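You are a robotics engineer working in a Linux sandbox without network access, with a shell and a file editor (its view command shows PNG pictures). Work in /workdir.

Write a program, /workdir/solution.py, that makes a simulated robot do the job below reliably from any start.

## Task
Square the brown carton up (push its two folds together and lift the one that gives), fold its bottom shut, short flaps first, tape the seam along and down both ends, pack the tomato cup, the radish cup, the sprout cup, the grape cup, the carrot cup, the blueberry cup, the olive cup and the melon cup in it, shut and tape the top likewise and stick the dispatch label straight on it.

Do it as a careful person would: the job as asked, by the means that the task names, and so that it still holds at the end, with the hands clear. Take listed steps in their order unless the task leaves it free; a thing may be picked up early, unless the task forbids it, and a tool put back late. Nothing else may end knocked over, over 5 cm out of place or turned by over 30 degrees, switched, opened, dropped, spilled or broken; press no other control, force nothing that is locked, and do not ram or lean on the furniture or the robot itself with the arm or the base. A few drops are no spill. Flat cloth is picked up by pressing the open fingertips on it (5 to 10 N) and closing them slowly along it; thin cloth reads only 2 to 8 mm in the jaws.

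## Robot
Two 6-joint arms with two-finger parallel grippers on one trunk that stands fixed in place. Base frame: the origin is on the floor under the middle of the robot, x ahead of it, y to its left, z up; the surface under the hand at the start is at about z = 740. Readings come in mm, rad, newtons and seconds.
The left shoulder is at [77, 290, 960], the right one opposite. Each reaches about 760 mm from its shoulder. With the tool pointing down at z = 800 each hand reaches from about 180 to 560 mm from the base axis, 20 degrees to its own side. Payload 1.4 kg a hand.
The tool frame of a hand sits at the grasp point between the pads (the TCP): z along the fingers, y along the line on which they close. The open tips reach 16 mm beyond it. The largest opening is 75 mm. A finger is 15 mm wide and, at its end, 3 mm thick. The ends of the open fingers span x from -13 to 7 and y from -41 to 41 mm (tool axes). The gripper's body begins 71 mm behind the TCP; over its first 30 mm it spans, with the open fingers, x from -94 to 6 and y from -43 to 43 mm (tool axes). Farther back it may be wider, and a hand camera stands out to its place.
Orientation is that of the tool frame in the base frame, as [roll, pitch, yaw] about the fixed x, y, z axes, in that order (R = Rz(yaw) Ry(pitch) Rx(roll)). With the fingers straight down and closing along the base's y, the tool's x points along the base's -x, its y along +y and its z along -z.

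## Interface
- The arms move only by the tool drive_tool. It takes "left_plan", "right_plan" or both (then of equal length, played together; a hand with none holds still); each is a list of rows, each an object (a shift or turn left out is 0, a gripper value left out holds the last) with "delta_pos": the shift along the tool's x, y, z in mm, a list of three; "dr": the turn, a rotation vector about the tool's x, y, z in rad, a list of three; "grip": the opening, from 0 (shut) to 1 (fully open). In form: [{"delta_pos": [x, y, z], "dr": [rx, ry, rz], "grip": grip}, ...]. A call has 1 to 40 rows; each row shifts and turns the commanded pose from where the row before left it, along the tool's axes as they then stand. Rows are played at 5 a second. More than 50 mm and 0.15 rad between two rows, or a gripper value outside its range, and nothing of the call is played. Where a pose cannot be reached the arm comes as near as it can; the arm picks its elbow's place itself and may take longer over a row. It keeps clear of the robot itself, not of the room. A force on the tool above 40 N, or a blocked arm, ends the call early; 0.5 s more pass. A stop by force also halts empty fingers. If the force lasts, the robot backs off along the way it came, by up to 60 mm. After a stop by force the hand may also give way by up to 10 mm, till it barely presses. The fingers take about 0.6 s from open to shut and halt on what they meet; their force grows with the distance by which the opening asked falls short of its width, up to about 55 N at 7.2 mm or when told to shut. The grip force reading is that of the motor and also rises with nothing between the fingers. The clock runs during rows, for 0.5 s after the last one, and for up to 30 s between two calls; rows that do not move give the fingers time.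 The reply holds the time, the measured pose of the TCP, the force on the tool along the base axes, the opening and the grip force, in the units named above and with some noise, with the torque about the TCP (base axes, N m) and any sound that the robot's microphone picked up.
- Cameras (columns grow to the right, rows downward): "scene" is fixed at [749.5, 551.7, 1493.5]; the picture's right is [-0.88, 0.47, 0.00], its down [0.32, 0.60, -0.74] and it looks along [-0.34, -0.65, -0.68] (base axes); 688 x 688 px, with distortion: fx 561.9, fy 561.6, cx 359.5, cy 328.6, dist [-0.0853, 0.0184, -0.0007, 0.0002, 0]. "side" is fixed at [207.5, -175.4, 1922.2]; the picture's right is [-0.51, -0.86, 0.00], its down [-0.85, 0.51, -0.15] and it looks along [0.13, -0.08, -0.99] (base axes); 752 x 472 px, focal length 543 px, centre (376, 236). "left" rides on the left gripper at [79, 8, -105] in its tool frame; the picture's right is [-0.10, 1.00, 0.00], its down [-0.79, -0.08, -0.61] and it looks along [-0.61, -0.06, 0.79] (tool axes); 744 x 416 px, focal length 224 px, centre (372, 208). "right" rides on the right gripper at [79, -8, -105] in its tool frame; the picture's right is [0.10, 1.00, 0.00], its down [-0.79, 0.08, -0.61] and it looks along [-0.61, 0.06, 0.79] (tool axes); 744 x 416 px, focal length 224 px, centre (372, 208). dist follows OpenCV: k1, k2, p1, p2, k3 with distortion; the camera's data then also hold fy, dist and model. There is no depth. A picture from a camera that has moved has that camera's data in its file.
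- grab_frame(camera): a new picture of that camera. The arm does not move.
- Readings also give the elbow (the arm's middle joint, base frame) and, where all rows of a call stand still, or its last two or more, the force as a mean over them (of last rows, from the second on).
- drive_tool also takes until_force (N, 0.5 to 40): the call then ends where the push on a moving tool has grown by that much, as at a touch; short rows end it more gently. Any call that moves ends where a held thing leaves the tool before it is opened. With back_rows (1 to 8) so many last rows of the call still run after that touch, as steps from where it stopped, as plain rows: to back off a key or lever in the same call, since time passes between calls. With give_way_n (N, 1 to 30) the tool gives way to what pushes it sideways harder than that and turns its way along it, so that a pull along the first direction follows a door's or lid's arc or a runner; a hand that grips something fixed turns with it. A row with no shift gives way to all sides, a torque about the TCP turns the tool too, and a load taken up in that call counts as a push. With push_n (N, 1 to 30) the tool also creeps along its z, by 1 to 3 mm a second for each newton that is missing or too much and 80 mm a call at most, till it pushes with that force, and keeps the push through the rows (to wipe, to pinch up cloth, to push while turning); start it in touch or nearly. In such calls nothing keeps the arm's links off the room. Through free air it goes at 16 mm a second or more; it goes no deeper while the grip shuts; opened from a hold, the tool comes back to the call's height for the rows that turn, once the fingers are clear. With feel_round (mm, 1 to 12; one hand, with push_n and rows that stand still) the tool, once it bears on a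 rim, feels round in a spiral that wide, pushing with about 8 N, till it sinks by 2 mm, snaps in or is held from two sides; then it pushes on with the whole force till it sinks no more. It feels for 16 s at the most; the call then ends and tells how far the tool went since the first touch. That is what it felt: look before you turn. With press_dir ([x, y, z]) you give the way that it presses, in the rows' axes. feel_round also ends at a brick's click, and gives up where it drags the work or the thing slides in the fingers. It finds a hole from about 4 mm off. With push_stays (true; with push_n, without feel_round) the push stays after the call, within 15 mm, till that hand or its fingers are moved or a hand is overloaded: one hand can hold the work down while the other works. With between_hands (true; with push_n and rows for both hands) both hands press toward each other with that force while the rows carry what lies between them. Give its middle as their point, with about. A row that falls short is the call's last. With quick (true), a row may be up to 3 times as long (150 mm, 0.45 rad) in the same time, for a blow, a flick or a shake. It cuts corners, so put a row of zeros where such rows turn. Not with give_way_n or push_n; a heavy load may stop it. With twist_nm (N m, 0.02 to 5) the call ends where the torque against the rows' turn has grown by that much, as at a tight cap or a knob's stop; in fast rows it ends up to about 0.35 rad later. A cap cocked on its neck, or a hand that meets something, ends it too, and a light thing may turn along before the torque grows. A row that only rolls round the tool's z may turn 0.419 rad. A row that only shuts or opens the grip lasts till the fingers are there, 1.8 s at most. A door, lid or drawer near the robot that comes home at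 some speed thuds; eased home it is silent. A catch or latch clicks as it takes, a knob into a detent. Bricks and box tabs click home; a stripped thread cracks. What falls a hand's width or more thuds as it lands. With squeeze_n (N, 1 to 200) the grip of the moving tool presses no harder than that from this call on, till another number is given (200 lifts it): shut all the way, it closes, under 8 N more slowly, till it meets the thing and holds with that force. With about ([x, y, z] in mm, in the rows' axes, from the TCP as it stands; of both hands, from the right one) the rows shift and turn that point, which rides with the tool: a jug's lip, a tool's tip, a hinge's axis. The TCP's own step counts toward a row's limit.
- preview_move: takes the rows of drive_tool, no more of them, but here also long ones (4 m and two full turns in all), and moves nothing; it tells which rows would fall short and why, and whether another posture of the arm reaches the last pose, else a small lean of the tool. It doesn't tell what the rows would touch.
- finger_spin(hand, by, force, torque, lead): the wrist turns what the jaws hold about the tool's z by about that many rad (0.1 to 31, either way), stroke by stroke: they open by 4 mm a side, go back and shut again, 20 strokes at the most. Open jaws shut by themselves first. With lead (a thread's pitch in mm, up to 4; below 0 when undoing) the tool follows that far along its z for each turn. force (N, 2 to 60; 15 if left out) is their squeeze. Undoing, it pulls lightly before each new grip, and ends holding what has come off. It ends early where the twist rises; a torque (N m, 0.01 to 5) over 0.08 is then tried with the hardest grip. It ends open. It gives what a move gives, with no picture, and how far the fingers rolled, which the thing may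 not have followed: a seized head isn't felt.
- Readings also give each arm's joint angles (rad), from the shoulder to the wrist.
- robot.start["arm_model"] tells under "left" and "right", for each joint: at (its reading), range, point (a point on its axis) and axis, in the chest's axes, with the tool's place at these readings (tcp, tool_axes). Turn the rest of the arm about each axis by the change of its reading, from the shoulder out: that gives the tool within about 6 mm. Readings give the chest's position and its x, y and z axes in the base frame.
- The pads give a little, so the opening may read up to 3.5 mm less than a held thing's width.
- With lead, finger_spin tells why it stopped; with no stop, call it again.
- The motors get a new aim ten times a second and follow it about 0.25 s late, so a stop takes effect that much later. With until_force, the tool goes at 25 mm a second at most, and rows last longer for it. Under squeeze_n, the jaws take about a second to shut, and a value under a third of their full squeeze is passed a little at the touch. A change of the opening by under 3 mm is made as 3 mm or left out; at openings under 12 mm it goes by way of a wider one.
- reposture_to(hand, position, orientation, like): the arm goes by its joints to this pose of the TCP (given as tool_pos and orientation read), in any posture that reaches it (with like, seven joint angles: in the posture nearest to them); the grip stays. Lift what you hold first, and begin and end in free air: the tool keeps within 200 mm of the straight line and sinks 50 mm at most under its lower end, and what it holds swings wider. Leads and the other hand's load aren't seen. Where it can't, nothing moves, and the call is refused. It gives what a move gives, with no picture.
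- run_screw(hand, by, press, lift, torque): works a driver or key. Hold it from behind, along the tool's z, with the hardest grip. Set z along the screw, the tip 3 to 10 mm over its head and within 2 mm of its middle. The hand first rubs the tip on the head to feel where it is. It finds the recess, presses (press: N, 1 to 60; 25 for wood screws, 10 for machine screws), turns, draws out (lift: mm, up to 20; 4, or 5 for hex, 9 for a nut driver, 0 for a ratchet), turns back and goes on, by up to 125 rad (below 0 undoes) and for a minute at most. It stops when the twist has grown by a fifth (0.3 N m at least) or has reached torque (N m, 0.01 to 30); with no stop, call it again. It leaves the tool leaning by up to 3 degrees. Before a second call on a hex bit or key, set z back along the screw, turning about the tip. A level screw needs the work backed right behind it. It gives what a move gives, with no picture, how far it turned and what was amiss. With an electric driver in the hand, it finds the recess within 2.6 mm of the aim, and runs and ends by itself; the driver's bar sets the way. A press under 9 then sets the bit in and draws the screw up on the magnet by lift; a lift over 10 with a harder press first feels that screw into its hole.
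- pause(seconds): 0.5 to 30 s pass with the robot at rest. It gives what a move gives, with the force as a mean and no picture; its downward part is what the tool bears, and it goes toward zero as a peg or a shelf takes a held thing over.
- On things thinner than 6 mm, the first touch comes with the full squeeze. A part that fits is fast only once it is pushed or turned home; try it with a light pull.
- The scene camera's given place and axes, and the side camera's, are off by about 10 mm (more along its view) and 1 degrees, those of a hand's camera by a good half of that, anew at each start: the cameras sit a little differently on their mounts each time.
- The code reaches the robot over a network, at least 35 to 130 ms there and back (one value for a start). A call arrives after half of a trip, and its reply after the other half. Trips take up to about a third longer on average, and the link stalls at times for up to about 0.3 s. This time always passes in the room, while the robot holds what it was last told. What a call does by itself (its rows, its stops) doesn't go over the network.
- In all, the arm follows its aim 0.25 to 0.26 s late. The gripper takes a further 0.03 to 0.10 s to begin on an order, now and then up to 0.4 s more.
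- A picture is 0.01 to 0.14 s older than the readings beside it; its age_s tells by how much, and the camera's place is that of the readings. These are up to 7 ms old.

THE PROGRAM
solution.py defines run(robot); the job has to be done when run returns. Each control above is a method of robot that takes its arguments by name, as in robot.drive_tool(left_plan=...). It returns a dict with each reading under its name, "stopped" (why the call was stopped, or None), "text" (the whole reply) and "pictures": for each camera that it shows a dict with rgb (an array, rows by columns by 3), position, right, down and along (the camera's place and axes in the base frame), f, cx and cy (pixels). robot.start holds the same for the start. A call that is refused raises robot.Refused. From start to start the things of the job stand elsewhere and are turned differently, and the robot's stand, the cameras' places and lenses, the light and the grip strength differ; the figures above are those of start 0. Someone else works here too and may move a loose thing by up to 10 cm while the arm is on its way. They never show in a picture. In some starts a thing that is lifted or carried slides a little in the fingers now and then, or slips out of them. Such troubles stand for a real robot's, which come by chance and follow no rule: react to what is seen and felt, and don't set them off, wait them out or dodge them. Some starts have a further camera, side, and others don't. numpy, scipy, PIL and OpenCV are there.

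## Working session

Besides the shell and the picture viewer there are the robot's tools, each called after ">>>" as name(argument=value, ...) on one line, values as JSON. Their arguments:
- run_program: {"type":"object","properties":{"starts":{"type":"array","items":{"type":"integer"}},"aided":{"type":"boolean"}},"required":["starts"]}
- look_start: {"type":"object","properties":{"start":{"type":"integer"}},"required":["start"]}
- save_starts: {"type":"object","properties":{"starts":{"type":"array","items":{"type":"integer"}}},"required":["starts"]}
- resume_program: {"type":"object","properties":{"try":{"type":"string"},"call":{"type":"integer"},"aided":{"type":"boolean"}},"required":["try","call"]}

Start 0 reads:
t: 0.0
left_tool_pos: [311.4, 119.0, 974.0]
left_orientation: [-3.133, 0.0, 3.138]
left_ft_force: [0.3, -0.8, 1.0]
left_moment: [-0.03, -0.02, -0.01]
left_opening: 74.9
left_gripper_force: 0.0
left_joint angles: [0.546, 0.283, 0.0, 1.527, 1.33, 1.564, 0.543]
left_elbow: [139.9, 250.8, 1214.0]
right_tool_pos: [345.5, -193.0, 973.9]
right_orientation: [-3.14, 0.005, -3.136]
right_ft_force: [0.0, -0.1, -0.5]
right_moment: [-0.02, 0.01, 0.01]
right_opening: 74.9
right_gripper_force: 0.0
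right_joint angles: [0.316, 0.281, 0.0, 1.527, 1.328, 1.574, 0.311]
right_elbow: [149.1, -270.9, 1213.9]
chest position: [0.0, 0.0, 960.0]
chest axes: [[1.0, 0.0, 0.0], [0.0, 1.0, 0.0], [0.0, 0.0, 1.0]]
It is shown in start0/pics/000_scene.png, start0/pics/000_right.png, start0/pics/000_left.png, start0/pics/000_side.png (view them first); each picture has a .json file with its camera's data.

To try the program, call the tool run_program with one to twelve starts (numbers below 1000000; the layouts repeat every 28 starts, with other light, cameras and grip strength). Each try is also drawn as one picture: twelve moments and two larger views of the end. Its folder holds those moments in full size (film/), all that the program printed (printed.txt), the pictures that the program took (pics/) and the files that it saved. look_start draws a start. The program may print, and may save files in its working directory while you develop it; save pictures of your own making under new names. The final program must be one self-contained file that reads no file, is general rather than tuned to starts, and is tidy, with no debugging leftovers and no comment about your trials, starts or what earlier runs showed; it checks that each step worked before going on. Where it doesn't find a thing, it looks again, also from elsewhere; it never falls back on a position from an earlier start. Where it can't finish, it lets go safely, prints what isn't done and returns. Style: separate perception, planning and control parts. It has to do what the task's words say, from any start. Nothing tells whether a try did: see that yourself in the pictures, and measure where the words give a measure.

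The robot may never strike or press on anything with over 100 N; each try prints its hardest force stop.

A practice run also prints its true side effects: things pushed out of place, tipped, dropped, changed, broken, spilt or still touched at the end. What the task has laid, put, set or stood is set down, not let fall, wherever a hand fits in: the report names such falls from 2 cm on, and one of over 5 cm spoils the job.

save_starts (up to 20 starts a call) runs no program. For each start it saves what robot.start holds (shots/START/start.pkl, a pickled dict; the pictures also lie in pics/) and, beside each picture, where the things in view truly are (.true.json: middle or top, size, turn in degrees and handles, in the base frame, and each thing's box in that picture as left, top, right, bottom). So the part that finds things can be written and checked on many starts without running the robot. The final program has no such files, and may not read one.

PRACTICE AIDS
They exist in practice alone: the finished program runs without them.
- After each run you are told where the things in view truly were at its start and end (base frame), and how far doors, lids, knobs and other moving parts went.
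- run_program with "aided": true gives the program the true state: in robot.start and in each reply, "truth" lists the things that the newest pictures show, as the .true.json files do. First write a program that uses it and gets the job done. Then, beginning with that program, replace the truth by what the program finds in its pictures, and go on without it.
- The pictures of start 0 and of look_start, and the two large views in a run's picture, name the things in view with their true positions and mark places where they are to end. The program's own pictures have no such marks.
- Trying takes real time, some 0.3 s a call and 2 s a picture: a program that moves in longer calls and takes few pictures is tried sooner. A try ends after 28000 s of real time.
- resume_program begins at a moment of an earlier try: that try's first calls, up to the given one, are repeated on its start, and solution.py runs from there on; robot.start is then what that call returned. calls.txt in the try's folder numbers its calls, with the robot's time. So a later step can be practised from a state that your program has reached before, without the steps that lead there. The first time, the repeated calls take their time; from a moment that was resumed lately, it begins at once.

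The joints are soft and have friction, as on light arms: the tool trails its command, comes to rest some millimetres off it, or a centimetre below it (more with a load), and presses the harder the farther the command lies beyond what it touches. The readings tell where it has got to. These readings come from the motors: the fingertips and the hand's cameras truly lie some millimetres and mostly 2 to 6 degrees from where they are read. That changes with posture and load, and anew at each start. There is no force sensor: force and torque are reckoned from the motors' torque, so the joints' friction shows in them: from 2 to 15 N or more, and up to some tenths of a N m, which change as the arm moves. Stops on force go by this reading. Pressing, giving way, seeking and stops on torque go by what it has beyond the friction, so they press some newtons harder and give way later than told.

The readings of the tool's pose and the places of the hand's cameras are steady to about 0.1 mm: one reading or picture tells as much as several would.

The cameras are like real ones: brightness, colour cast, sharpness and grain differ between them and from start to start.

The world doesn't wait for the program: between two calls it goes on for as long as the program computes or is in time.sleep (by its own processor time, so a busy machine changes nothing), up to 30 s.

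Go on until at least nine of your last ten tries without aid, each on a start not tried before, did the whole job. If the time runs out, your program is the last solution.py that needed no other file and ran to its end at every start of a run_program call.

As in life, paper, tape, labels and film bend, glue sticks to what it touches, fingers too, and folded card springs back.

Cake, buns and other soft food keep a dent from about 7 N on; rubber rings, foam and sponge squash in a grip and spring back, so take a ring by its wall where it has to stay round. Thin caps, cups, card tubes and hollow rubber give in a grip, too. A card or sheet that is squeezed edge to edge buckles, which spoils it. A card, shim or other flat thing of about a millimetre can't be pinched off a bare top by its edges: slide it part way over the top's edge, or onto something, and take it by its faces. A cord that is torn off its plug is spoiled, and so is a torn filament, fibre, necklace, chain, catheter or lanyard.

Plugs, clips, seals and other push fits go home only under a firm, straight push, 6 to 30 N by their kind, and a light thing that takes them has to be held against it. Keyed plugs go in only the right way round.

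```bash
cd /workdir; ls -laR . | head -60; nproc; free -g; python3 -V
```

```text
.:
total 16
drwxr-xr-x  4 agent agent 4096 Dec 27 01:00 .
drwxr-xr-x 22 root  root  4096 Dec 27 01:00 ..
drwxr-xr-x  2 agent agent 4096 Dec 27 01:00 pics
drwxr-xr-x  3 agent agent 4096 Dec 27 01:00 start0

./pics:
total 8
drwxr-xr-x 2 agent agent 4096 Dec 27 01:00 .
drwxr-xr-x 4 agent agent 4096 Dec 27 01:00 ..

./start0:
total 12
drwxr-xr-x 3 agent agent 4096 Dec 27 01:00 .
drwxr-xr-x 4 agent agent 4096 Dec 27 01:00 ..
drwxr-xr-x 2 agent agent 4096 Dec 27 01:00 pics

./start0/pics:
total 2200
drwxr-xr-x 2 agent agent   4096 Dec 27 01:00 .
drwxr-xr-x 3 agent agent   4096 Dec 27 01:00 ..
-rw-r--r-- 1 agent agent    197 Jan  1  1970 000_left.json
-rw-r--r-- 1 agent agent 370576 Jan  1  1970 000_left.png
-rw-r--r-- 1 agent agent    198 Jan  1  1970 000_right.json
-rw-r--r-- 1 agent agent 491025 Jan  1  1970 000_right.png
-rw-r--r-- 1 agent agent    275 Jan  1  1970 000_scene.json
-rw-r--r-- 1 agent agent 780321 Jan  1  1970 000_scene.png
-rw-r--r-- 1 agent agent    196 Jan  1  1970 000_side.json
-rw-r--r-- 1 agent agent 580716 Jan  1  1970 000_side.png
2
               total        used        free      shared  buff/cache   available
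Mem:               3           0           3           0           0           3
Swap:              0           0           0
Python 3.13.15
```

View /workdir/start0/pics/000_scene.png

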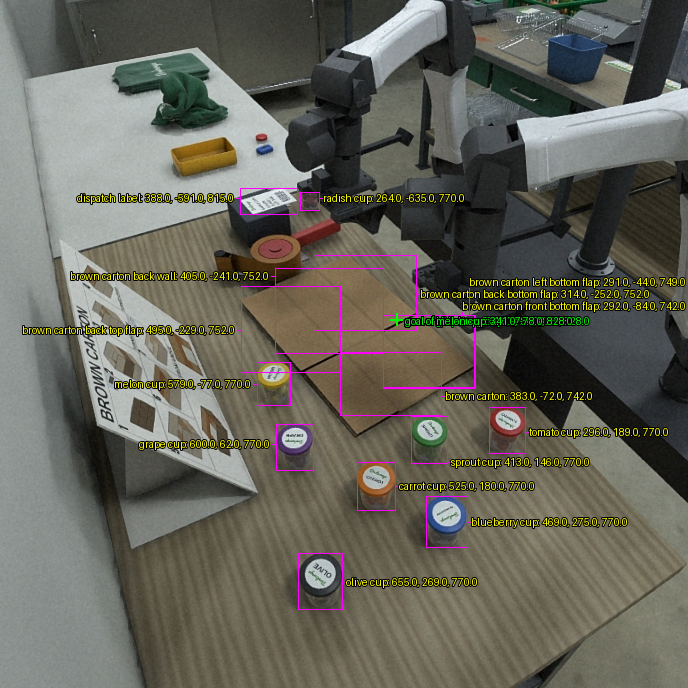

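View /workdir/start0/pics/000_side.png

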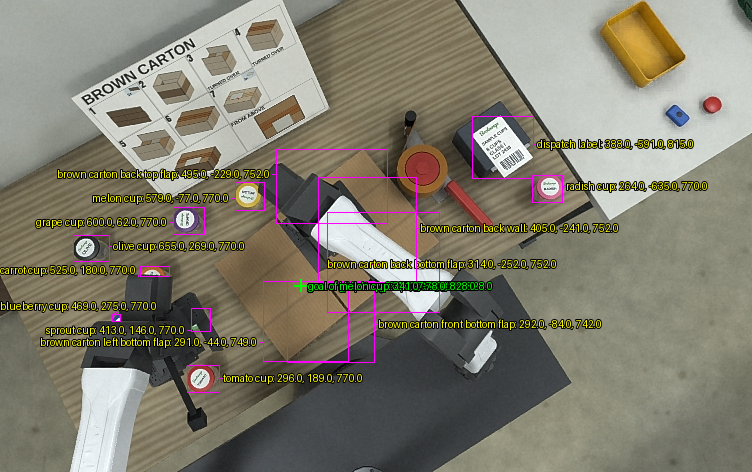

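View /workdir/start0/pics/000_left.png

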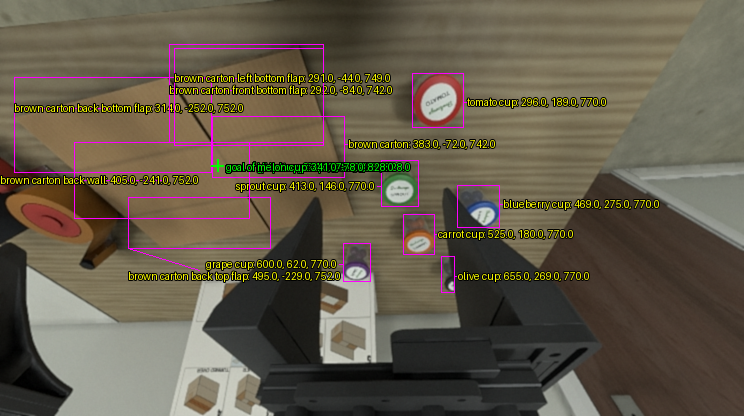

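View /workdir/start0/pics/000_right.png

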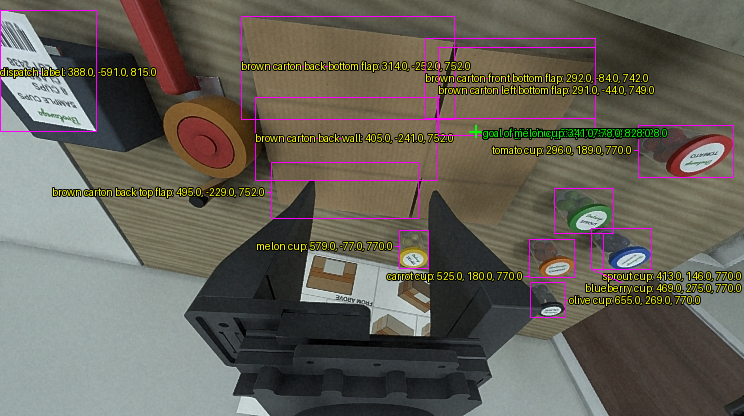

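>>> save_starts(starts=[0,1,2,3,4,5,6,7,8,9,10,11,12,13,14,15,16,17,18,19])

```text
shots/0: start.pkl, pics/000_scene.true.json, pics/000_right.true.json, pics/000_left.true.json, pics/000_side.true.json
shots/1: start.pkl, pics/000_scene.true.json, pics/000_right.true.json, pics/000_left.true.json, pics/000_side.true.json
shots/2: start.pkl, pics/000_scene.true.json, pics/000_right.true.json, pics/000_left.true.json, pics/000_side.true.json
shots/3: start.pkl, pics/000_scene.true.json, pics/000_right.true.json, pics/000_left.true.json, pics/000_side.true.json
shots/4: start.pkl, pics/000_scene.true.json, pics/000_right.true.json, pics/000_left.true.json, pics/000_side.true.json
shots/5: start.pkl, pics/000_scene.true.json, pics/000_right.true.json, pics/000_left.true.json, pics/000_side.true.json
shots/6: start.pkl, pics/000_scene.true.json, pics/000_right.true.json, pics/000_left.true.json, pics/000_side.true.json
shots/7: start.pkl, pics/000_scene.true.json, pics/000_right.true.json, pics/000_left.true.json, pics/000_side.true.json
shots/8: start.pkl, pics/000_scene.true.json, pics/000_right.true.json, pics/000_left.true.json, pics/000_side.true.json
shots/9: start.pkl, pics/000_scene.true.json, pics/000_right.true.json, pics/000_left.true.json, pics/000_side.true.json
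shots/10: start.pkl, pics/000_scene.true.json, pics/000_right.true.json, pics/000_left.true.json, pics/000_side.true.json
shots/11: start.pkl, pics/000_scene.true.json, pics/000_right.true.json, pics/000_left.true.json, pics/000_side.true.json
shots/12: start.pkl, pics/000_scene.true.json, pics/000_right.true.json, pics/000_left.true.json, pics/000_side.true.json
shots/13: start.pkl, pics/000_scene.true.json, pics/000_right.true.json, pics/000_left.true.json, pics/000_side.true.json
shots/14: start.pkl, pics/000_scene.true.json, pics/000_right.true.json, pics/000_left.true.json, pics/000_side.true.json
shots/15: start.pkl, pics/000_scene.true.json, pics/000_right.true.json, pics/000_left.true.json, pics/000_side.true.json
shots/16: start.pkl, pics/000_scene.true.json, pics/000_right.true.json, pics/000_left.true.json, pics/000_side.true.json
shots/17: start.pkl, pics/000_scene.true.json, pics/000_right.true.json, pics/000_left.true.json, pics/000_side.true.json
shots/18: start.pkl, pics/000_scene.true.json, pics/000_right.true.json, pics/000_left.true.json, pics/000_side.true.json
shots/19: start.pkl, pics/000_scene.true.json, pics/000_right.true.json, pics/000_left.true.json, pics/000_side.true.json
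```

```bash
cd /workdir; cat start0/pics/*.json; pip list 2>/dev/null; which gcc g++ cc
```

```text
{"position": [232.7, 127.7, 1078.9], "right": [0.1004, 0.9949, -0.0091], "down": [0.7868, -0.0737, 0.6128], "along": [0.609, -0.0687, -0.7902], "f": 223.8, "cx": 372.0, "cy": 208.0, "age_s": 0.076}{"position": [266.6, -201.5, 1078.2], "right": [-0.1033, 0.9947, -0.0037], "down": [0.7824, 0.0836, 0.6171], "along": [0.6141, 0.0609, -0.7869], "f": 223.8, "cx": 372.0, "cy": 208.0, "age_s": 0.079}{"position": [749.5, 551.7, 1493.5], "right": [-0.8834, 0.4686, 0.0], "down": [0.3174, 0.5984, -0.7356], "along": [-0.3447, -0.6498, -0.6774], "f": 561.9, "cx": 359.5, "cy": 328.6, "fy": 561.6, "dist": [-0.0853, 0.0184, -0.0007, 0.0002, 0], "model": "radial", "age_s": 0.084}{"position": [207.5, -175.4, 1922.2], "right": [-0.5127, -0.8586, 0.0], "down": [-0.849, 0.507, -0.1485], "along": [0.1275, -0.0761, -0.9889], "f": 543.3, "cx": 376.0, "cy": 236.0, "age_s": 0.066}which: no gcc in (/usr/local/sbin:/usr/local/bin:/usr/sbin:/usr/bin:/sbin:/bin)
which: no g++ in (/usr/local/sbin:/usr/local/bin:/usr/sbin:/usr/bin:/sbin:/bin)
which: no cc in (/usr/local/sbin:/usr/local/bin:/usr/sbin:/usr/bin:/sbin:/bin)
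```

>>> save_starts(starts=[20,21,22,23,24,25,26,27,28,29,30,31])

```text
shots/20: start.pkl, pics/000_scene.true.json, pics/000_right.true.json, pics/000_left.true.json, pics/000_side.true.json
shots/21: start.pkl, pics/000_scene.true.json, pics/000_right.true.json, pics/000_left.true.json, pics/000_side.true.json
shots/22: start.pkl, pics/000_scene.true.json, pics/000_right.true.json, pics/000_left.true.json, pics/000_side.true.json
shots/23: start.pkl, pics/000_scene.true.json, pics/000_right.true.json, pics/000_left.true.json, pics/000_side.true.json
shots/24: start.pkl, pics/000_scene.true.json, pics/000_right.true.json, pics/000_left.true.json, pics/000_side.true.json
shots/25: start.pkl, pics/000_scene.true.json, pics/000_right.true.json, pics/000_left.true.json, pics/000_side.true.json
shots/26: start.pkl, pics/000_scene.true.json, pics/000_right.true.json, pics/000_left.true.json, pics/000_side.true.json
shots/27: start.pkl, pics/000_scene.true.json, pics/000_right.true.json, pics/000_left.true.json, pics/000_side.true.json
shots/28: start.pkl, pics/000_scene.true.json, pics/000_right.true.json, pics/000_left.true.json, pics/000_side.true.json
shots/29: start.pkl, pics/000_scene.true.json, pics/000_right.true.json, pics/000_left.true.json, pics/000_side.true.json
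shots/30: start.pkl, pics/000_scene.true.json, pics/000_right.true.json, pics/000_left.true.json, pics/000_side.true.json
shots/31: start.pkl, pics/000_scene.true.json, pics/000_right.true.json, pics/000_left.true.json, pics/000_side.true.json
```

```bash
cd /workdir; python3 -c "
import json,pickle,glob
for i in range(32):
    th={}
    for c in ['scene','side','left','right']:
        try: d=json.load(open(f'shots/{i}/pics/000_{c}.true.json'))
        except: continue
        for t in d['things']: th[t['name']]=t
    s=pickle.load(open(f'shots/{i}/start.pkl','rb'))
    c=th['brown carton']
    cups=[(n.split()[0][:3],[int(v) for v in t['centre'][:2]]) for n,t in th.items() if n.endswith('cup')]
    l=th.get('dispatch label',{})
    print(i,'side' in s['pictures'],c['centre'],c['size'],c['yaw'],th['brown carton inside']['size'],th['brown carton inside']['top'][2],'lab',l.get('centre'),l.get('yaw'),l.get('size'))
    print('    ',' '.join(f'{n}{p[0]},{p[1]}' for n,p in cups), th['tomato cup']['size'],[n for n in th if 'cup' not in n and 'carton' not in n and 'label' not in n])
"
```

```text
0 True [383.0, -72.0, 742.0] [250.0, 96.0, 4.0] -83.0 [238.0, 158.0] 828.0 lab [388.0, -591.0, 815.0] -86.0 [76.0, 114.0, 0.0]
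     tom296,189 rad264,-635 spr413,146 gra600,62 car525,180 blu469,275 oli655,269 mel579,-77 [54.0, 54.0, 60.0] []Traceback (most recent call last):
  File "<string>", line 10, in <module>
    c=th['brown carton']
      ~~^^^^^^^^^^^^^^^^
KeyError: 'brown carton'
```

```bash
cd /workdir; mkdir -p tmp; python3 -c "
import cv2,numpy as np
im=cv2.imread('shots/0/pics/000_side.png')
c=im[0:210,60:340]
c=cv2.resize(c,None,fx=4,fy=4,interpolation=cv2.INTER_CUBIC)
cv2.imwrite('tmp/a.png',c)
ims=[cv2.resize(cv2.imread(f'shots/{i}/pics/000_scene.png'),(500,500)) for i in range(1,7)]
cv2.imwrite('tmp/b.png',np.vstack([np.hstack(ims[:3]),np.hstack(ims[3:])]))
"
```

```text
(no output)
```

View /workdir/tmp/a.png

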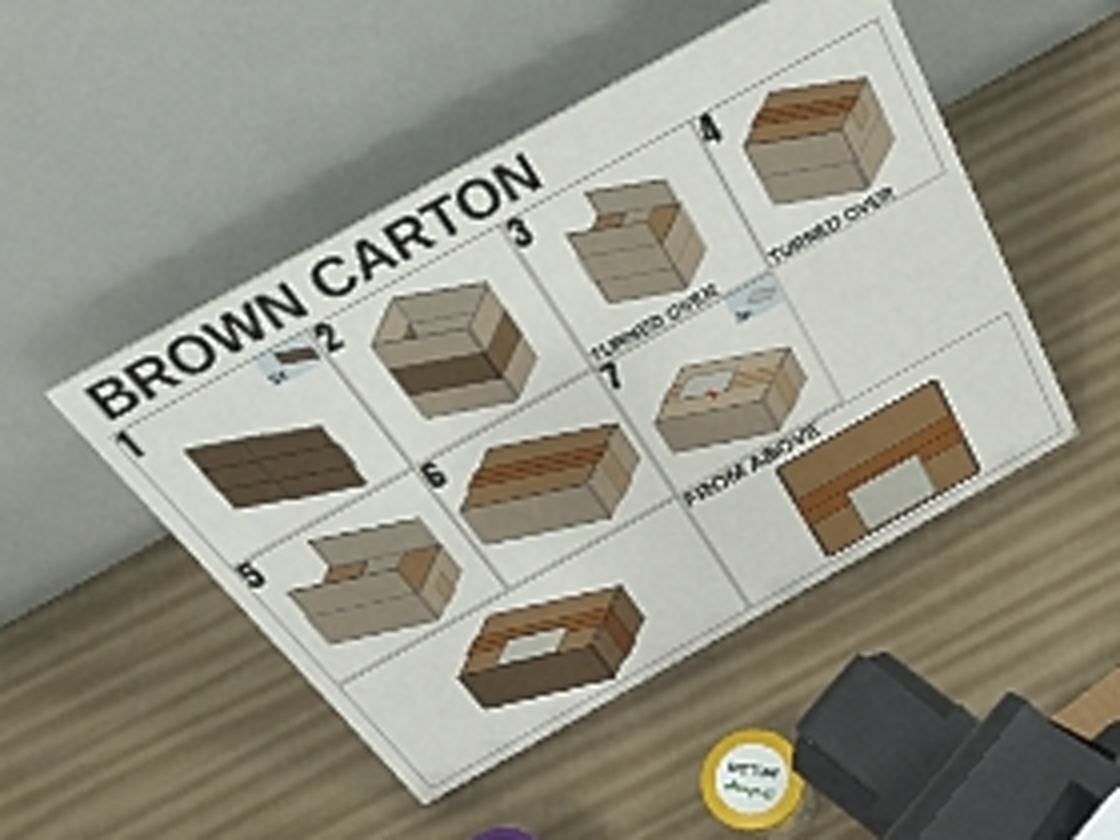

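View /workdir/tmp/b.png

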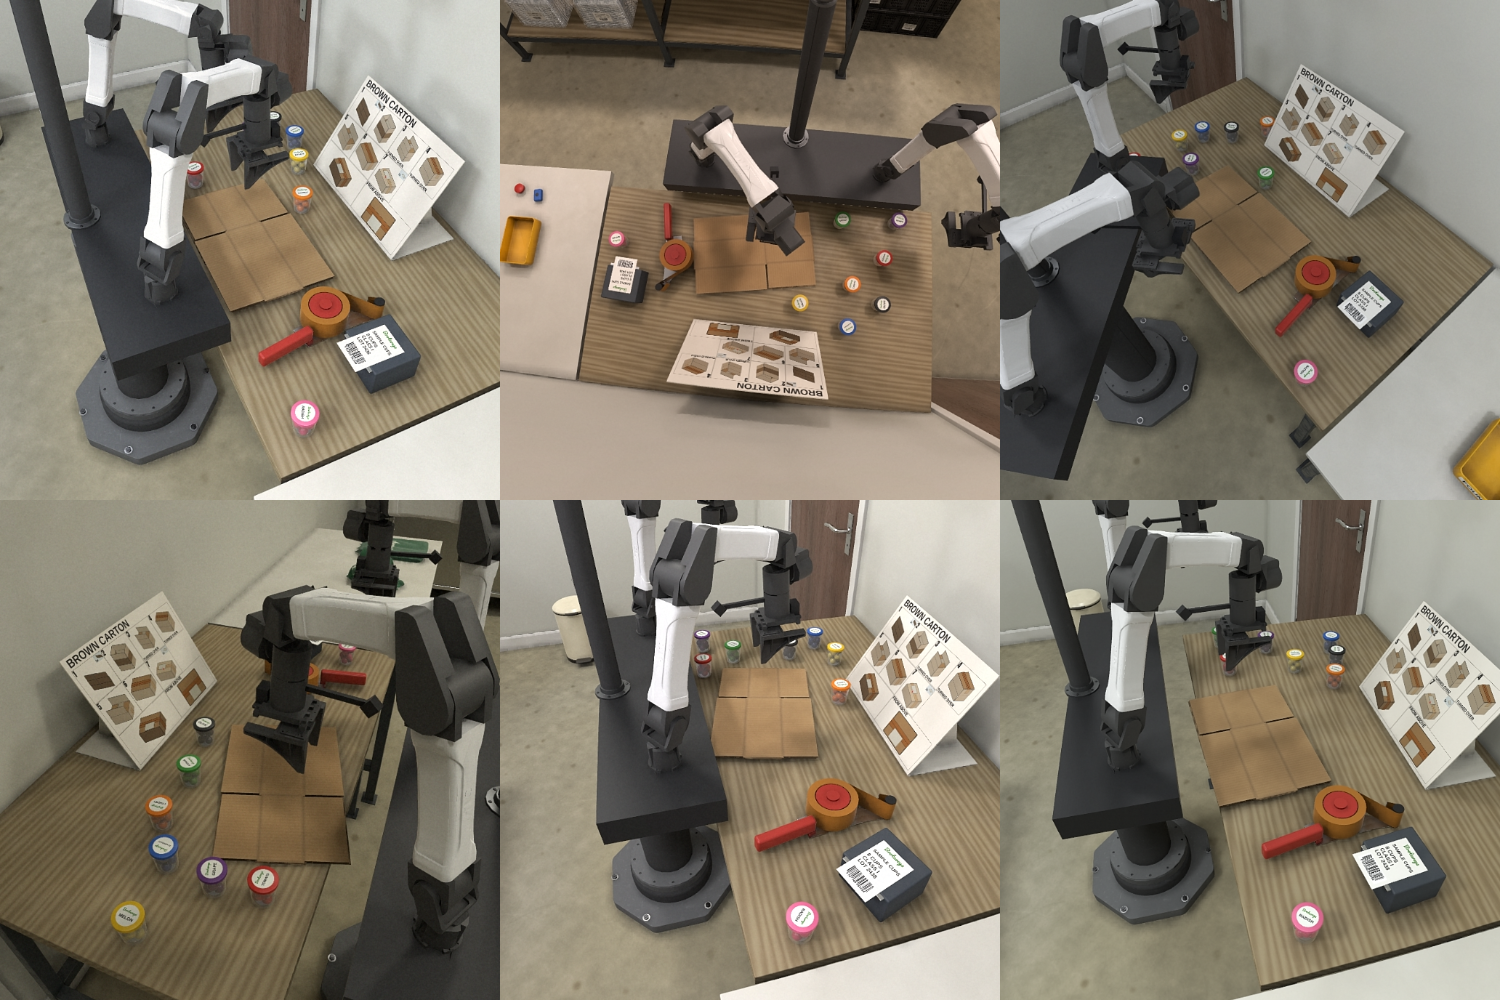

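```bash
cd /workdir; python3 -c "
import json,pickle,glob
for i in range(32):
    th={}
    for c in ['scene','side','left','right']:
        try: d=json.load(open(f'shots/{i}/pics/000_{c}.true.json'))
        except: continue
        for t in d['things']: th[t['name']]=t
    s=pickle.load(open(f'shots/{i}/start.pkl','rb'))
    c=th.get('brown carton',{})
    w=th.get('brown carton back wall',{})
    cups=[(n.split()[0][:3],[int(v) for v in t['centre'][:2]]) for n,t in th.items() if n.endswith('cup')]
    l=th.get('dispatch label',{})
    I=lambda v:[int(x) for x in v] if v else None
    print(i,'S' if 'side' in s['pictures'] else '-',I(w.get('centre')),w.get('axis'),I(c.get('size')),I(th.get('brown carton inside',{}).get('size')),'lab',I(l.get('centre')),l.get('yaw'),I(s['pictures']['scene']['position']),s['pictures']['scene']['rgb'].shape[:2],s['chest position'])
    print('    ',' '.join(f'{n}{p[0]},{p[1]}' for n,p in cups),[n for n in th if 'cup' not in n and 'carton' not in n and 'label' not in n])
"
```

```text
Traceback (most recent call last):
  File "<string>", line 15, in <module>
    print(i,'S' if 'side' in s['pictures'] else '-',I(w.get('centre')),w.get('axis'),I(c.get('size')),I(th.get('brown carton inside',{}).get('size')),'lab',I(l.get('centre')),l.get('yaw'),I(s['pictures']['scene']['position']),s['pictures']['scene']['rgb'].shape[:2],s['chest position'])
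                                                                                                                                                                                            ~^^^^^^^^^^^^^^^^^^^^^^^^^^^^^^^^^^^^
  File "<string>", line 14, in <lambda>
    I=lambda v:[int(x) for x in v] if v else None
                                      ^
ValueError: The truth value of an array with more than one element is ambiguous. Use a.any() or a.all()
```

```bash
cd /workdir; python3 -c "
import json,pickle,glob
for i in range(32):
    th={}
    for c in ['scene','side','left','right']:
        try: d=json.load(open(f'shots/{i}/pics/000_{c}.true.json'))
        except: continue
        for t in d['things']: th[t['name']]=t
    s=pickle.load(open(f'shots/{i}/start.pkl','rb'))
    c=th.get('brown carton',{})
    w=th.get('brown carton back wall',{})
    cups=[(n.split()[0][:3],[int(v) for v in t['centre'][:2]]) for n,t in th.items() if n.endswith('cup')]
    l=th.get('dispatch label',{})
    I=lambda v:','.join(str(int(x)) for x in v) if v is not None else None
    print(i,'S' if 'side' in s['pictures'] else '-',I(w.get('centre')),th.get('brown carton inside',{}).get('yaw'),I(th.get('brown carton inside',{}).get('size')),'lab',I(l.get('centre')),l.get('yaw'),'cam',I(s['pictures']['scene']['position']),s['pictures']['scene']['rgb'].shape[:2],s['chest position'][2],I(s['left_tool_pos']),I(s['right_tool_pos']))
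    print('    ',' '.join(f'{n}{p[0]},{p[1]}' for n,p in cups),[n for n in th if 'cup' not in n and 'carton' not in n and 'label' not in n])
"
```

```text
0 S 405,-241,752 -83.0 238,158 lab 388,-591,815 -86.0 cam 749,551,1493 (688, 688) 960.0 311,119,974 345,-193,973
     tom296,189 rad264,-635 spr413,146 gra600,62 car525,180 blu469,275 oli655,269 mel579,-77 []
1 S 335,-205,752 -90.0 238,158 lab 410,-575,815 -90.0 cam -78,-1134,1829 (688, 688) 960.0 312,114,974 307,-129,973
     tom284,150 rad228,-645 spr343,353 gra508,279 car512,-65 blu619,201 oli591,297 mel578,90 []
2 S 361,-196,752 -81.0 238,158 lab 474,-536,815 -93.0 cam 539,-68,1923 (688, 688) 959.9 242,487,973 269,-51,973
     tom340,334 rad353,-586 spr217,186 gra202,384 car437,227 blu577,217 oli496,331 mel512,57 []
3 S None -45.0 238,158 lab 767,25,815 -45.0 cam 544,-417,1691 (688, 688) 960.0 157,546,1025 273,1,973
     tom29,482 rad631,-151 spr476,462 gra223,499 car455,717 blu228,663 oli332,672 mel158,610 []
4 S None -72.0 238,158 lab 522,-605,815 -103.0 cam 163,710,1484 (688, 688) 960.0 312,120,974 268,-448,1021
     tom337,268 rad393,-614 spr598,48 gra428,281 car594,182 blu533,268 oli631,-93 mel515,412 []
5 S 322,-108,752 -105.0 238,158 lab 388,-623,815 -72.0 cam 90,-996,1506 (688, 688) 959.9 248,476,973 316,-103,974
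     tom211,199 rad240,-665 spr317,260 gra232,356 car565,-40 blu604,282 oli500,235 mel632,164 []
6 S 370,-257,752 -87.0 238,158 lab 518,-643,815 -85.0 cam 203,-1030,1511 (688, 688) 959.8 272,445,1004 310,-124,974
     tom366,153 rad344,-699 spr366,324 gra507,253 car658,9 blu715,200 oli701,111 mel567,117 []
7 S 440,-85,752 -88.0 238,158 lab 490,-489,815 -86.0 cam 197,-709,1683 (688, 688) 960.0 340,273,973 271,-40,973
     tom454,291 rad301,-511 spr309,308 gra739,357 car420,378 blu635,218 oli609,304 mel724,228 []
8 S None -76.0 238,158 lab 514,-479,815 -88.0 cam -475,1083,1994 (688, 688) 960.0 326,222,973 292,-409,970
     tom371,306 rad346,-505 spr264,454 gra276,249 car493,305 blu439,463 oli611,-8 mel704,360 ['red tape gun']
9 S 392,-94,752 -113.0 238,158 lab 603,-493,815 -119.0 cam 200,625,1709 (688, 688) 960.0 224,498,973 270,-34,974
     tom482,371 rad332,-514 spr376,298 gra384,392 car576,261 blu666,238 oli629,66 mel755,394 []
10 S 485,-105,752 -90.0 238,158 lab 560,-475,815 -90.0 cam 282,-386,1868 (688, 688) 959.9 322,227,973 266,-63,974
     tom374,297 rad534,-580 spr373,399 gra672,159 car452,387 blu649,358 oli700,28 mel806,327 []
11 S 435,-105,752 -90.0 238,158 lab 510,-475,815 -90.0 cam 208,680,1677 (688, 688) 960.1 222,503,972 271,-29,974
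     tom408,251 rad323,-532 spr404,373 gra504,273 car660,352 blu569,384 oli620,210 mel778,278 []
12 S 402,-176,752 -83.0 238,158 lab 551,-537,815 -84.0 cam 681,-786,1623 (688, 688) 960.0 243,486,973 310,-121,1003
     tom366,196 rad343,-566 spr381,369 gra516,225 car597,56 blu586,311 oli476,363 mel676,225 []
13 S 335,-105,752 -90.0 238,158 lab 410,-475,815 -90.0 cam 80,-893,1410 (688, 688) 960.0 305,252,1029 271,-36,1003
     tom226,351 rad275,-515 spr516,184 gra370,261 car389,447 blu536,405 oli553,101 mel624,394 []
14 S 430,-196,752 -87.0 238,158 lab 493,-660,815 -93.0 cam 129,569,1678 (688, 688) 959.9 267,449,972 295,-155,973
     tom322,164 rad346,-678 spr429,283 gra609,172 car658,95 blu474,153 oli524,340 mel634,-96 []
15 S 335,-105,752 -90.0 238,158 lab 410,-475,815 -90.0 cam 701,-741,1598 (688, 688) 960.0 317,294,973 270,-46,973
     tom210,257 rad232,-537 spr507,318 gra289,430 car409,332 blu403,414 oli525,83 mel622,256 []
16 S 335,-205,752 -90.0 238,158 lab 410,-575,815 -90.0 cam -155,-956,1439 (688, 688) 960.0 252,468,1014 305,-138,1003
     tom234,191 rad234,-674 spr435,326 gra421,229 car538,279 blu226,279 oli408,150 mel510,84 []
17 S 389,-173,752 -84.0 238,158 lab 469,-556,815 -65.0 cam 601,727,1561 (688, 688) 960.0 233,490,1011 320,-97,973
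     tom308,455 rad304,-566 spr557,353 gra248,221 car409,181 blu561,117 oli477,364 mel640,226 []
18 S None -74.0 238,158 lab 615,-490,815 -100.0 cam 704,-1024,1867 (688, 688) 959.9 356,293,973 270,-44,973
     tom362,299 rad415,-525 spr702,201 gra732,293 car450,278 blu346,421 oli524,346 mel573,510 []
19 S 485,-255,752 -90.0 238,158 lab 560,-625,815 -90.0 cam 249,-930,1616 (688, 688) 960.0 269,449,972 292,-161,1011
     tom602,113 rad377,-674 spr460,218 gra488,302 car642,240 blu493,108 oli704,-5 mel549,203 []
20 S None -71.0 238,158 lab 452,-493,815 -115.0 cam 120,855,1417 (688, 688) 959.9 334,211,973 267,-63,996
     tom302,237 rad332,-509 spr446,267 gra337,349 car577,194 blu624,397 oli337,487 mel745,262 []
21 S None -90.0 238,158 lab 510,-475,815 -90.0 cam -30,924,1747 (688, 688) 960.0 350,250,973 288,-418,972
     tom369,246 rad381,-570 spr560,420 gra393,396 car303,345 blu504,262 oli667,7 mel783,349 ['red tape gun']
22 S None -86.0 238,158 lab 583,-497,815 -110.0 cam 655,-763,1578 (688, 688) 960.1 319,233,973 272,-11,998
     tom442,456 rad457,-540 spr308,353 gra743,317 car571,315 blu494,286 oli412,361 mel525,440 []
23 S 357,-216,752 -83.0 238,158 lab 366,-620,815 -94.0 cam 189,-912,1703 (688, 688) 960.1 299,146,973 307,-127,974
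     tom307,193 rad206,-649 spr483,360 gra220,172 car482,240 blu354,340 oli547,95 mel657,271 []
24 S None -60.0 238,158 lab 618,-502,815 -82.0 cam -3,-1118,1611 (688, 688) 960.2 332,298,973 271,-14,974
     tom353,432 rad468,-488 spr564,212 gra337,255 car431,304 blu467,401 oli641,322 mel672,421 []
25 S 335,-105,752 -90.0 238,158 lab 410,-475,815 -90.0 cam 650,-719,1639 (688, 688) 959.8 206,514,1014 272,-35,973
     tom381,431 rad293,-537 spr617,391 gra260,422 car526,4 blu301,349 oli518,248 mel528,404 []
26 S None -111.0 238,158 lab 444,-560,815 -101.0 cam 646,-914,1470 (688, 688) 960.1 249,475,973 271,-447,973
     tom415,186 rad327,-589 spr417,373 gra256,277 car501,181 blu386,267 oli534,261 mel507,-96 ['red tape gun']
27 S 485,-105,752 -90.0 238,158 lab 560,-475,815 -90.0 cam 102,427,1766 (688, 688) 960.1 226,495,1027 317,-101,974
     tom512,360 rad437,-541 spr500,260 gra400,428 car585,452 blu787,260 oli684,235 mel708,75 []
28 S 405,-241,752 -83.0 238,158 lab 389,-591,815 -86.0 cam 32,-837,1638 (688, 688) 959.9 271,445,1014 302,-141,973
     tom296,189 rad264,-634 spr413,146 gra600,62 car525,180 blu469,275 oli654,269 mel579,-77 []
29 S 335,-205,752 -90.0 238,158 lab 410,-575,815 -90.0 cam 141,681,1542 (688, 688) 960.1 310,119,974 296,-153,1016
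     tom284,150 rad228,-645 spr343,353 gra508,279 car512,-65 blu619,201 oli591,297 mel578,90 []
30 S 361,-196,752 -81.0 238,158 lab 473,-536,815 -94.0 cam 677,498,1699 (688, 688) 960.1 239,480,1020 266,-63,973
     tom340,334 rad353,-586 spr217,186 gra202,384 car437,227 blu577,217 oli496,330 mel512,57 []
31 S 452,233,752 -45.0 238,158 lab 767,25,815 -45.0 cam 364,55,1930 (688, 688) 960.0 157,546,1021 271,39,974
     tom29,482 rad631,-151 spr476,462 gra223,499 car455,717 blu228,663 oli332,672 mel158,610 []
```

```bash
cd /workdir; python3 -c "
import cv2,numpy as np,json
ims=[cv2.resize(cv2.imread(f'shots/{i}/pics/000_scene.png'),(500,500)) for i in [8,9,20,26,31,24]]
cv2.imwrite('tmp/b.png',np.vstack([np.hstack(ims[:3]),np.hstack(ims[3:])]))
for i in [8,21,26]:
  for c in ['scene','side','left','right']:
    d=json.load(open(f'shots/{i}/pics/000_{c}.true.json'))
    for t in d['things']:
        if 'tape' in t['name']: print(i,c,t)
"
```

```text
8 scene {'name': 'red tape gun', 'centre': [404.0, -341.0, 769.0], 'size': [307.0, 125.0, 58.0], 'yaw': 10.0, 'tilt': 0, 'foot_top_z': [740.0, 798.0], 'handles': [[315.0, -374.0, 769.0]], 'box': [406, 244, 513, 305]}
8 side {'name': 'red tape gun', 'centre': [404.0, -341.0, 769.0], 'size': [307.0, 125.0, 58.0], 'yaw': 10.0, 'tilt': 0, 'foot_top_z': [740.0, 798.0], 'handles': [[315.0, -374.0, 769.0]], 'box': [253, 79, 357, 153]}
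8 left {'name': 'red tape gun', 'centre': [404.0, -341.0, 769.0], 'size': [307.0, 125.0, 58.0], 'yaw': 10.0, 'tilt': 0, 'foot_top_z': [740.0, 798.0], 'handles': [[315.0, -374.0, 769.0]], 'box': [0, 168, 109, 275]}
8 right {'name': 'red tape gun', 'centre': [404.0, -341.0, 769.0], 'size': [307.0, 125.0, 58.0], 'yaw': 10.0, 'tilt': 0, 'foot_top_z': [740.0, 798.0], 'handles': [[315.0, -374.0, 769.0]], 'box': [367, 97, 428, 284]}
21 scene {'name': 'red tape gun', 'centre': [454.0, -341.0, 769.0], 'size': [307.0, 125.0, 58.0], 'yaw': 10.0, 'tilt': 0, 'foot_top_z': [740.0, 798.0], 'handles': [[365.0, -374.0, 769.0]], 'box': [450, 233, 490, 247]}
21 side {'name': 'red tape gun', 'centre': [454.0, -341.0, 769.0], 'size': [307.0, 125.0, 58.0], 'yaw': 10.0, 'tilt': 0, 'foot_top_z': [740.0, 798.0], 'handles': [[365.0, -374.0, 769.0]], 'box': [431, 263, 494, 323]}
21 left {'name': 'red tape gun', 'centre': [454.0, -341.0, 769.0], 'size': [307.0, 125.0, 58.0], 'yaw': 10.0, 'tilt': 0, 'foot_top_z': [740.0, 798.0], 'handles': [[365.0, -374.0, 769.0]], 'box': [0, 154, 126, 268]}
21 right {'name': 'red tape gun', 'centre': [454.0, -341.0, 769.0], 'size': [307.0, 125.0, 58.0], 'yaw': 10.0, 'tilt': 0, 'foot_top_z': [740.0, 798.0], 'handles': [[365.0, -374.0, 769.0]], 'box': [379, 125, 429, 276]}
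26 scene {'name': 'red tape gun', 'centre': [354.0, -391.0, 769.0], 'size': [307.0, 125.0, 58.0], 'yaw': 10.0, 'tilt': 0, 'foot_top_z': [740.0, 798.0], 'handles': [[265.0, -424.0, 769.0]], 'box': [275, 367, 448, 463]}
26 side {'name': 'red tape gun', 'centre': [354.0, -391.0, 769.0], 'size': [307.0, 125.0, 58.0], 'yaw': 10.0, 'tilt': 0, 'foot_top_z': [740.0, 798.0], 'handles': [[265.0, -424.0, 769.0]], 'box': [342, 288, 487, 354]}
26 left {'name': 'red tape gun', 'centre': [354.0, -391.0, 769.0], 'size': [307.0, 125.0, 58.0], 'yaw': 10.0, 'tilt': 0, 'foot_top_z': [740.0, 798.0], 'handles': [[265.0, -424.0, 769.0]]}
26 right {'name': 'red tape gun', 'centre': [354.0, -391.0, 769.0], 'size': [307.0, 125.0, 58.0], 'yaw': 10.0, 'tilt': 0, 'foot_top_z': [740.0, 798.0], 'handles': [[265.0, -424.0, 769.0]], 'box': [365, 49, 443, 249]}
```

View /workdir/tmp/b.png

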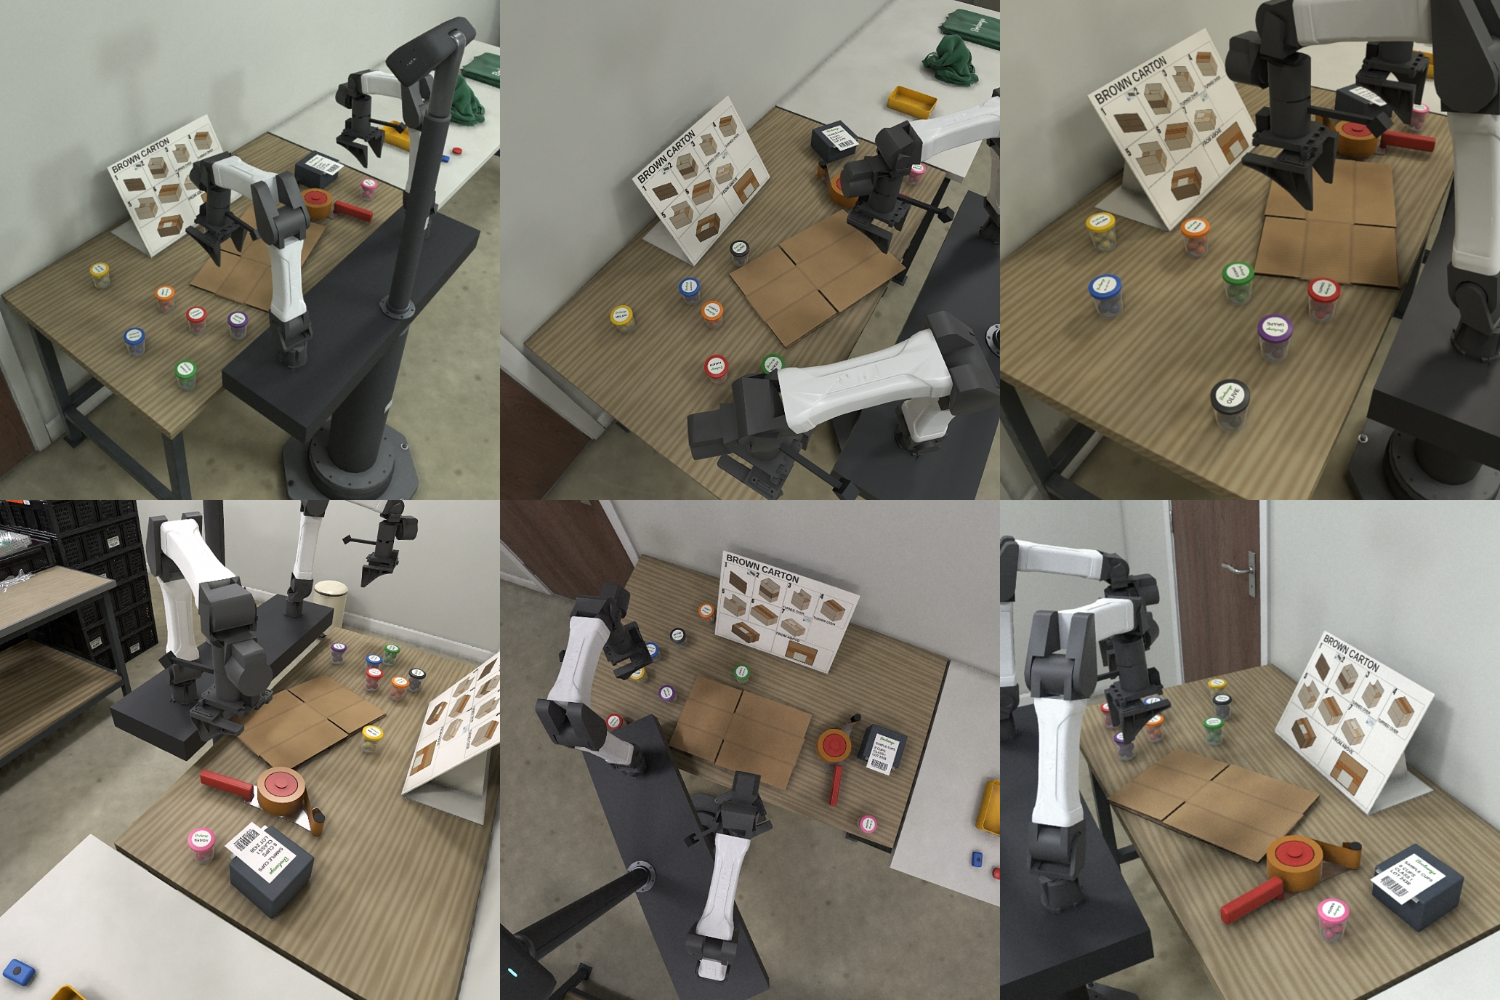

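```bash
mkdir -p /workdir/dev && cd /workdir && cat > dev/t0.py <<'EOF'
import numpy as np, time
from scipy.spatial.transform import Rotation as Rot
np.set_printoptions(precision=1,suppress=True,linewidth=200)
def pose(r,h): return np.array(r[h+'_tool_pos']),Rot.from_euler('xyz',r[h+'_orientation']).as_matrix()
def rows(p0,R0,p1,R1,n=None):
    rv=Rot.from_matrix(R0.T@R1).as_rotvec()
    if n is None: n=int(max(1,np.ceil(np.linalg.norm(p1-p0)/30),np.ceil(np.linalg.norm(rv)/0.12)))
    out=[];R=R0
    for i in range(n):
        out.append({'delta_pos':list(map(float,R.T@(p1-p0)/n)),'dr':list(map(float,rv/n))})
        R=R@Rot.from_rotvec(rv/n).as_matrix()
    return out
def frame(z,x):
    z=np.array(z,float);z/=np.linalg.norm(z);x=np.array(x,float);x-=z*(x@z);x/=np.linalg.norm(x)
    return np.array([x,np.cross(z,x),z]).T
def run(robot):
    r=robot.start
    print([k for k in r]); print(dir(robot))
    print([t['name'] for t in r['truth']['things']] if isinstance(r['truth'],dict) else [t['name'] for t in r['truth']])
    cmd={h:pose(r,h) for h in ('left','right')}
    def go(h,p,R,show=False):
        t=time.time()
        p=np.array(p,float)
        r=robot.drive_tool(**{h+'_plan':rows(*cmd[h],p,R)})
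        cmd[h]=(p,R)
        q,Q=pose(r,h)
        print(h,'t',r['t'],'real %.1f'%(time.time()-t),p,'err',q-p,np.degrees(Rot.from_matrix(Q@R.T).as_rotvec()),r['stopped'],r[h+'_ft_force'],list(r['pictures']))
        if show: print(r['text'])
        return r
    D=frame([0,0,-1],[-1,0,0])
    go('left',[300,400,1000],D,True)
    for i in range(3): go('left',[300,400,1000],D)
    go('left',[300,400,1001],D)
    go('left',[300,400,1003],D)
    go('left',[300,400,1008],D)
    go('left',[300,400,1000],D)
    def pic(c):
        t=time.time(); r=robot.grab_frame(camera=c); print('pic',c,'real %.1f'%(time.time()-t), r.get('t'),[k for k in r][:30]); return r
    go('right',[430,-400,900],D); pic('right')
    go('right',[480,-400,850],D); pic('right')
    go('right',[380,-400,850],D); pic('right')
    go('right',[380,-590,900],D); pic('right')
    go('right',[480,-100,1000],frame([0.7,0,-0.7],[-1,0,0])); pic('right')
    go('right',[560,-100,1000],frame([0.8,0,-0.6],[-1,0,0])); pic('right')
    r=pic('scene');print(r['text'])
    print(robot.preview_move(right_plan=[{'delta_pos':[0,0,300]}])['text'])
EOF
cp dev/t0.py solution.py
```

```text
(no output)
```

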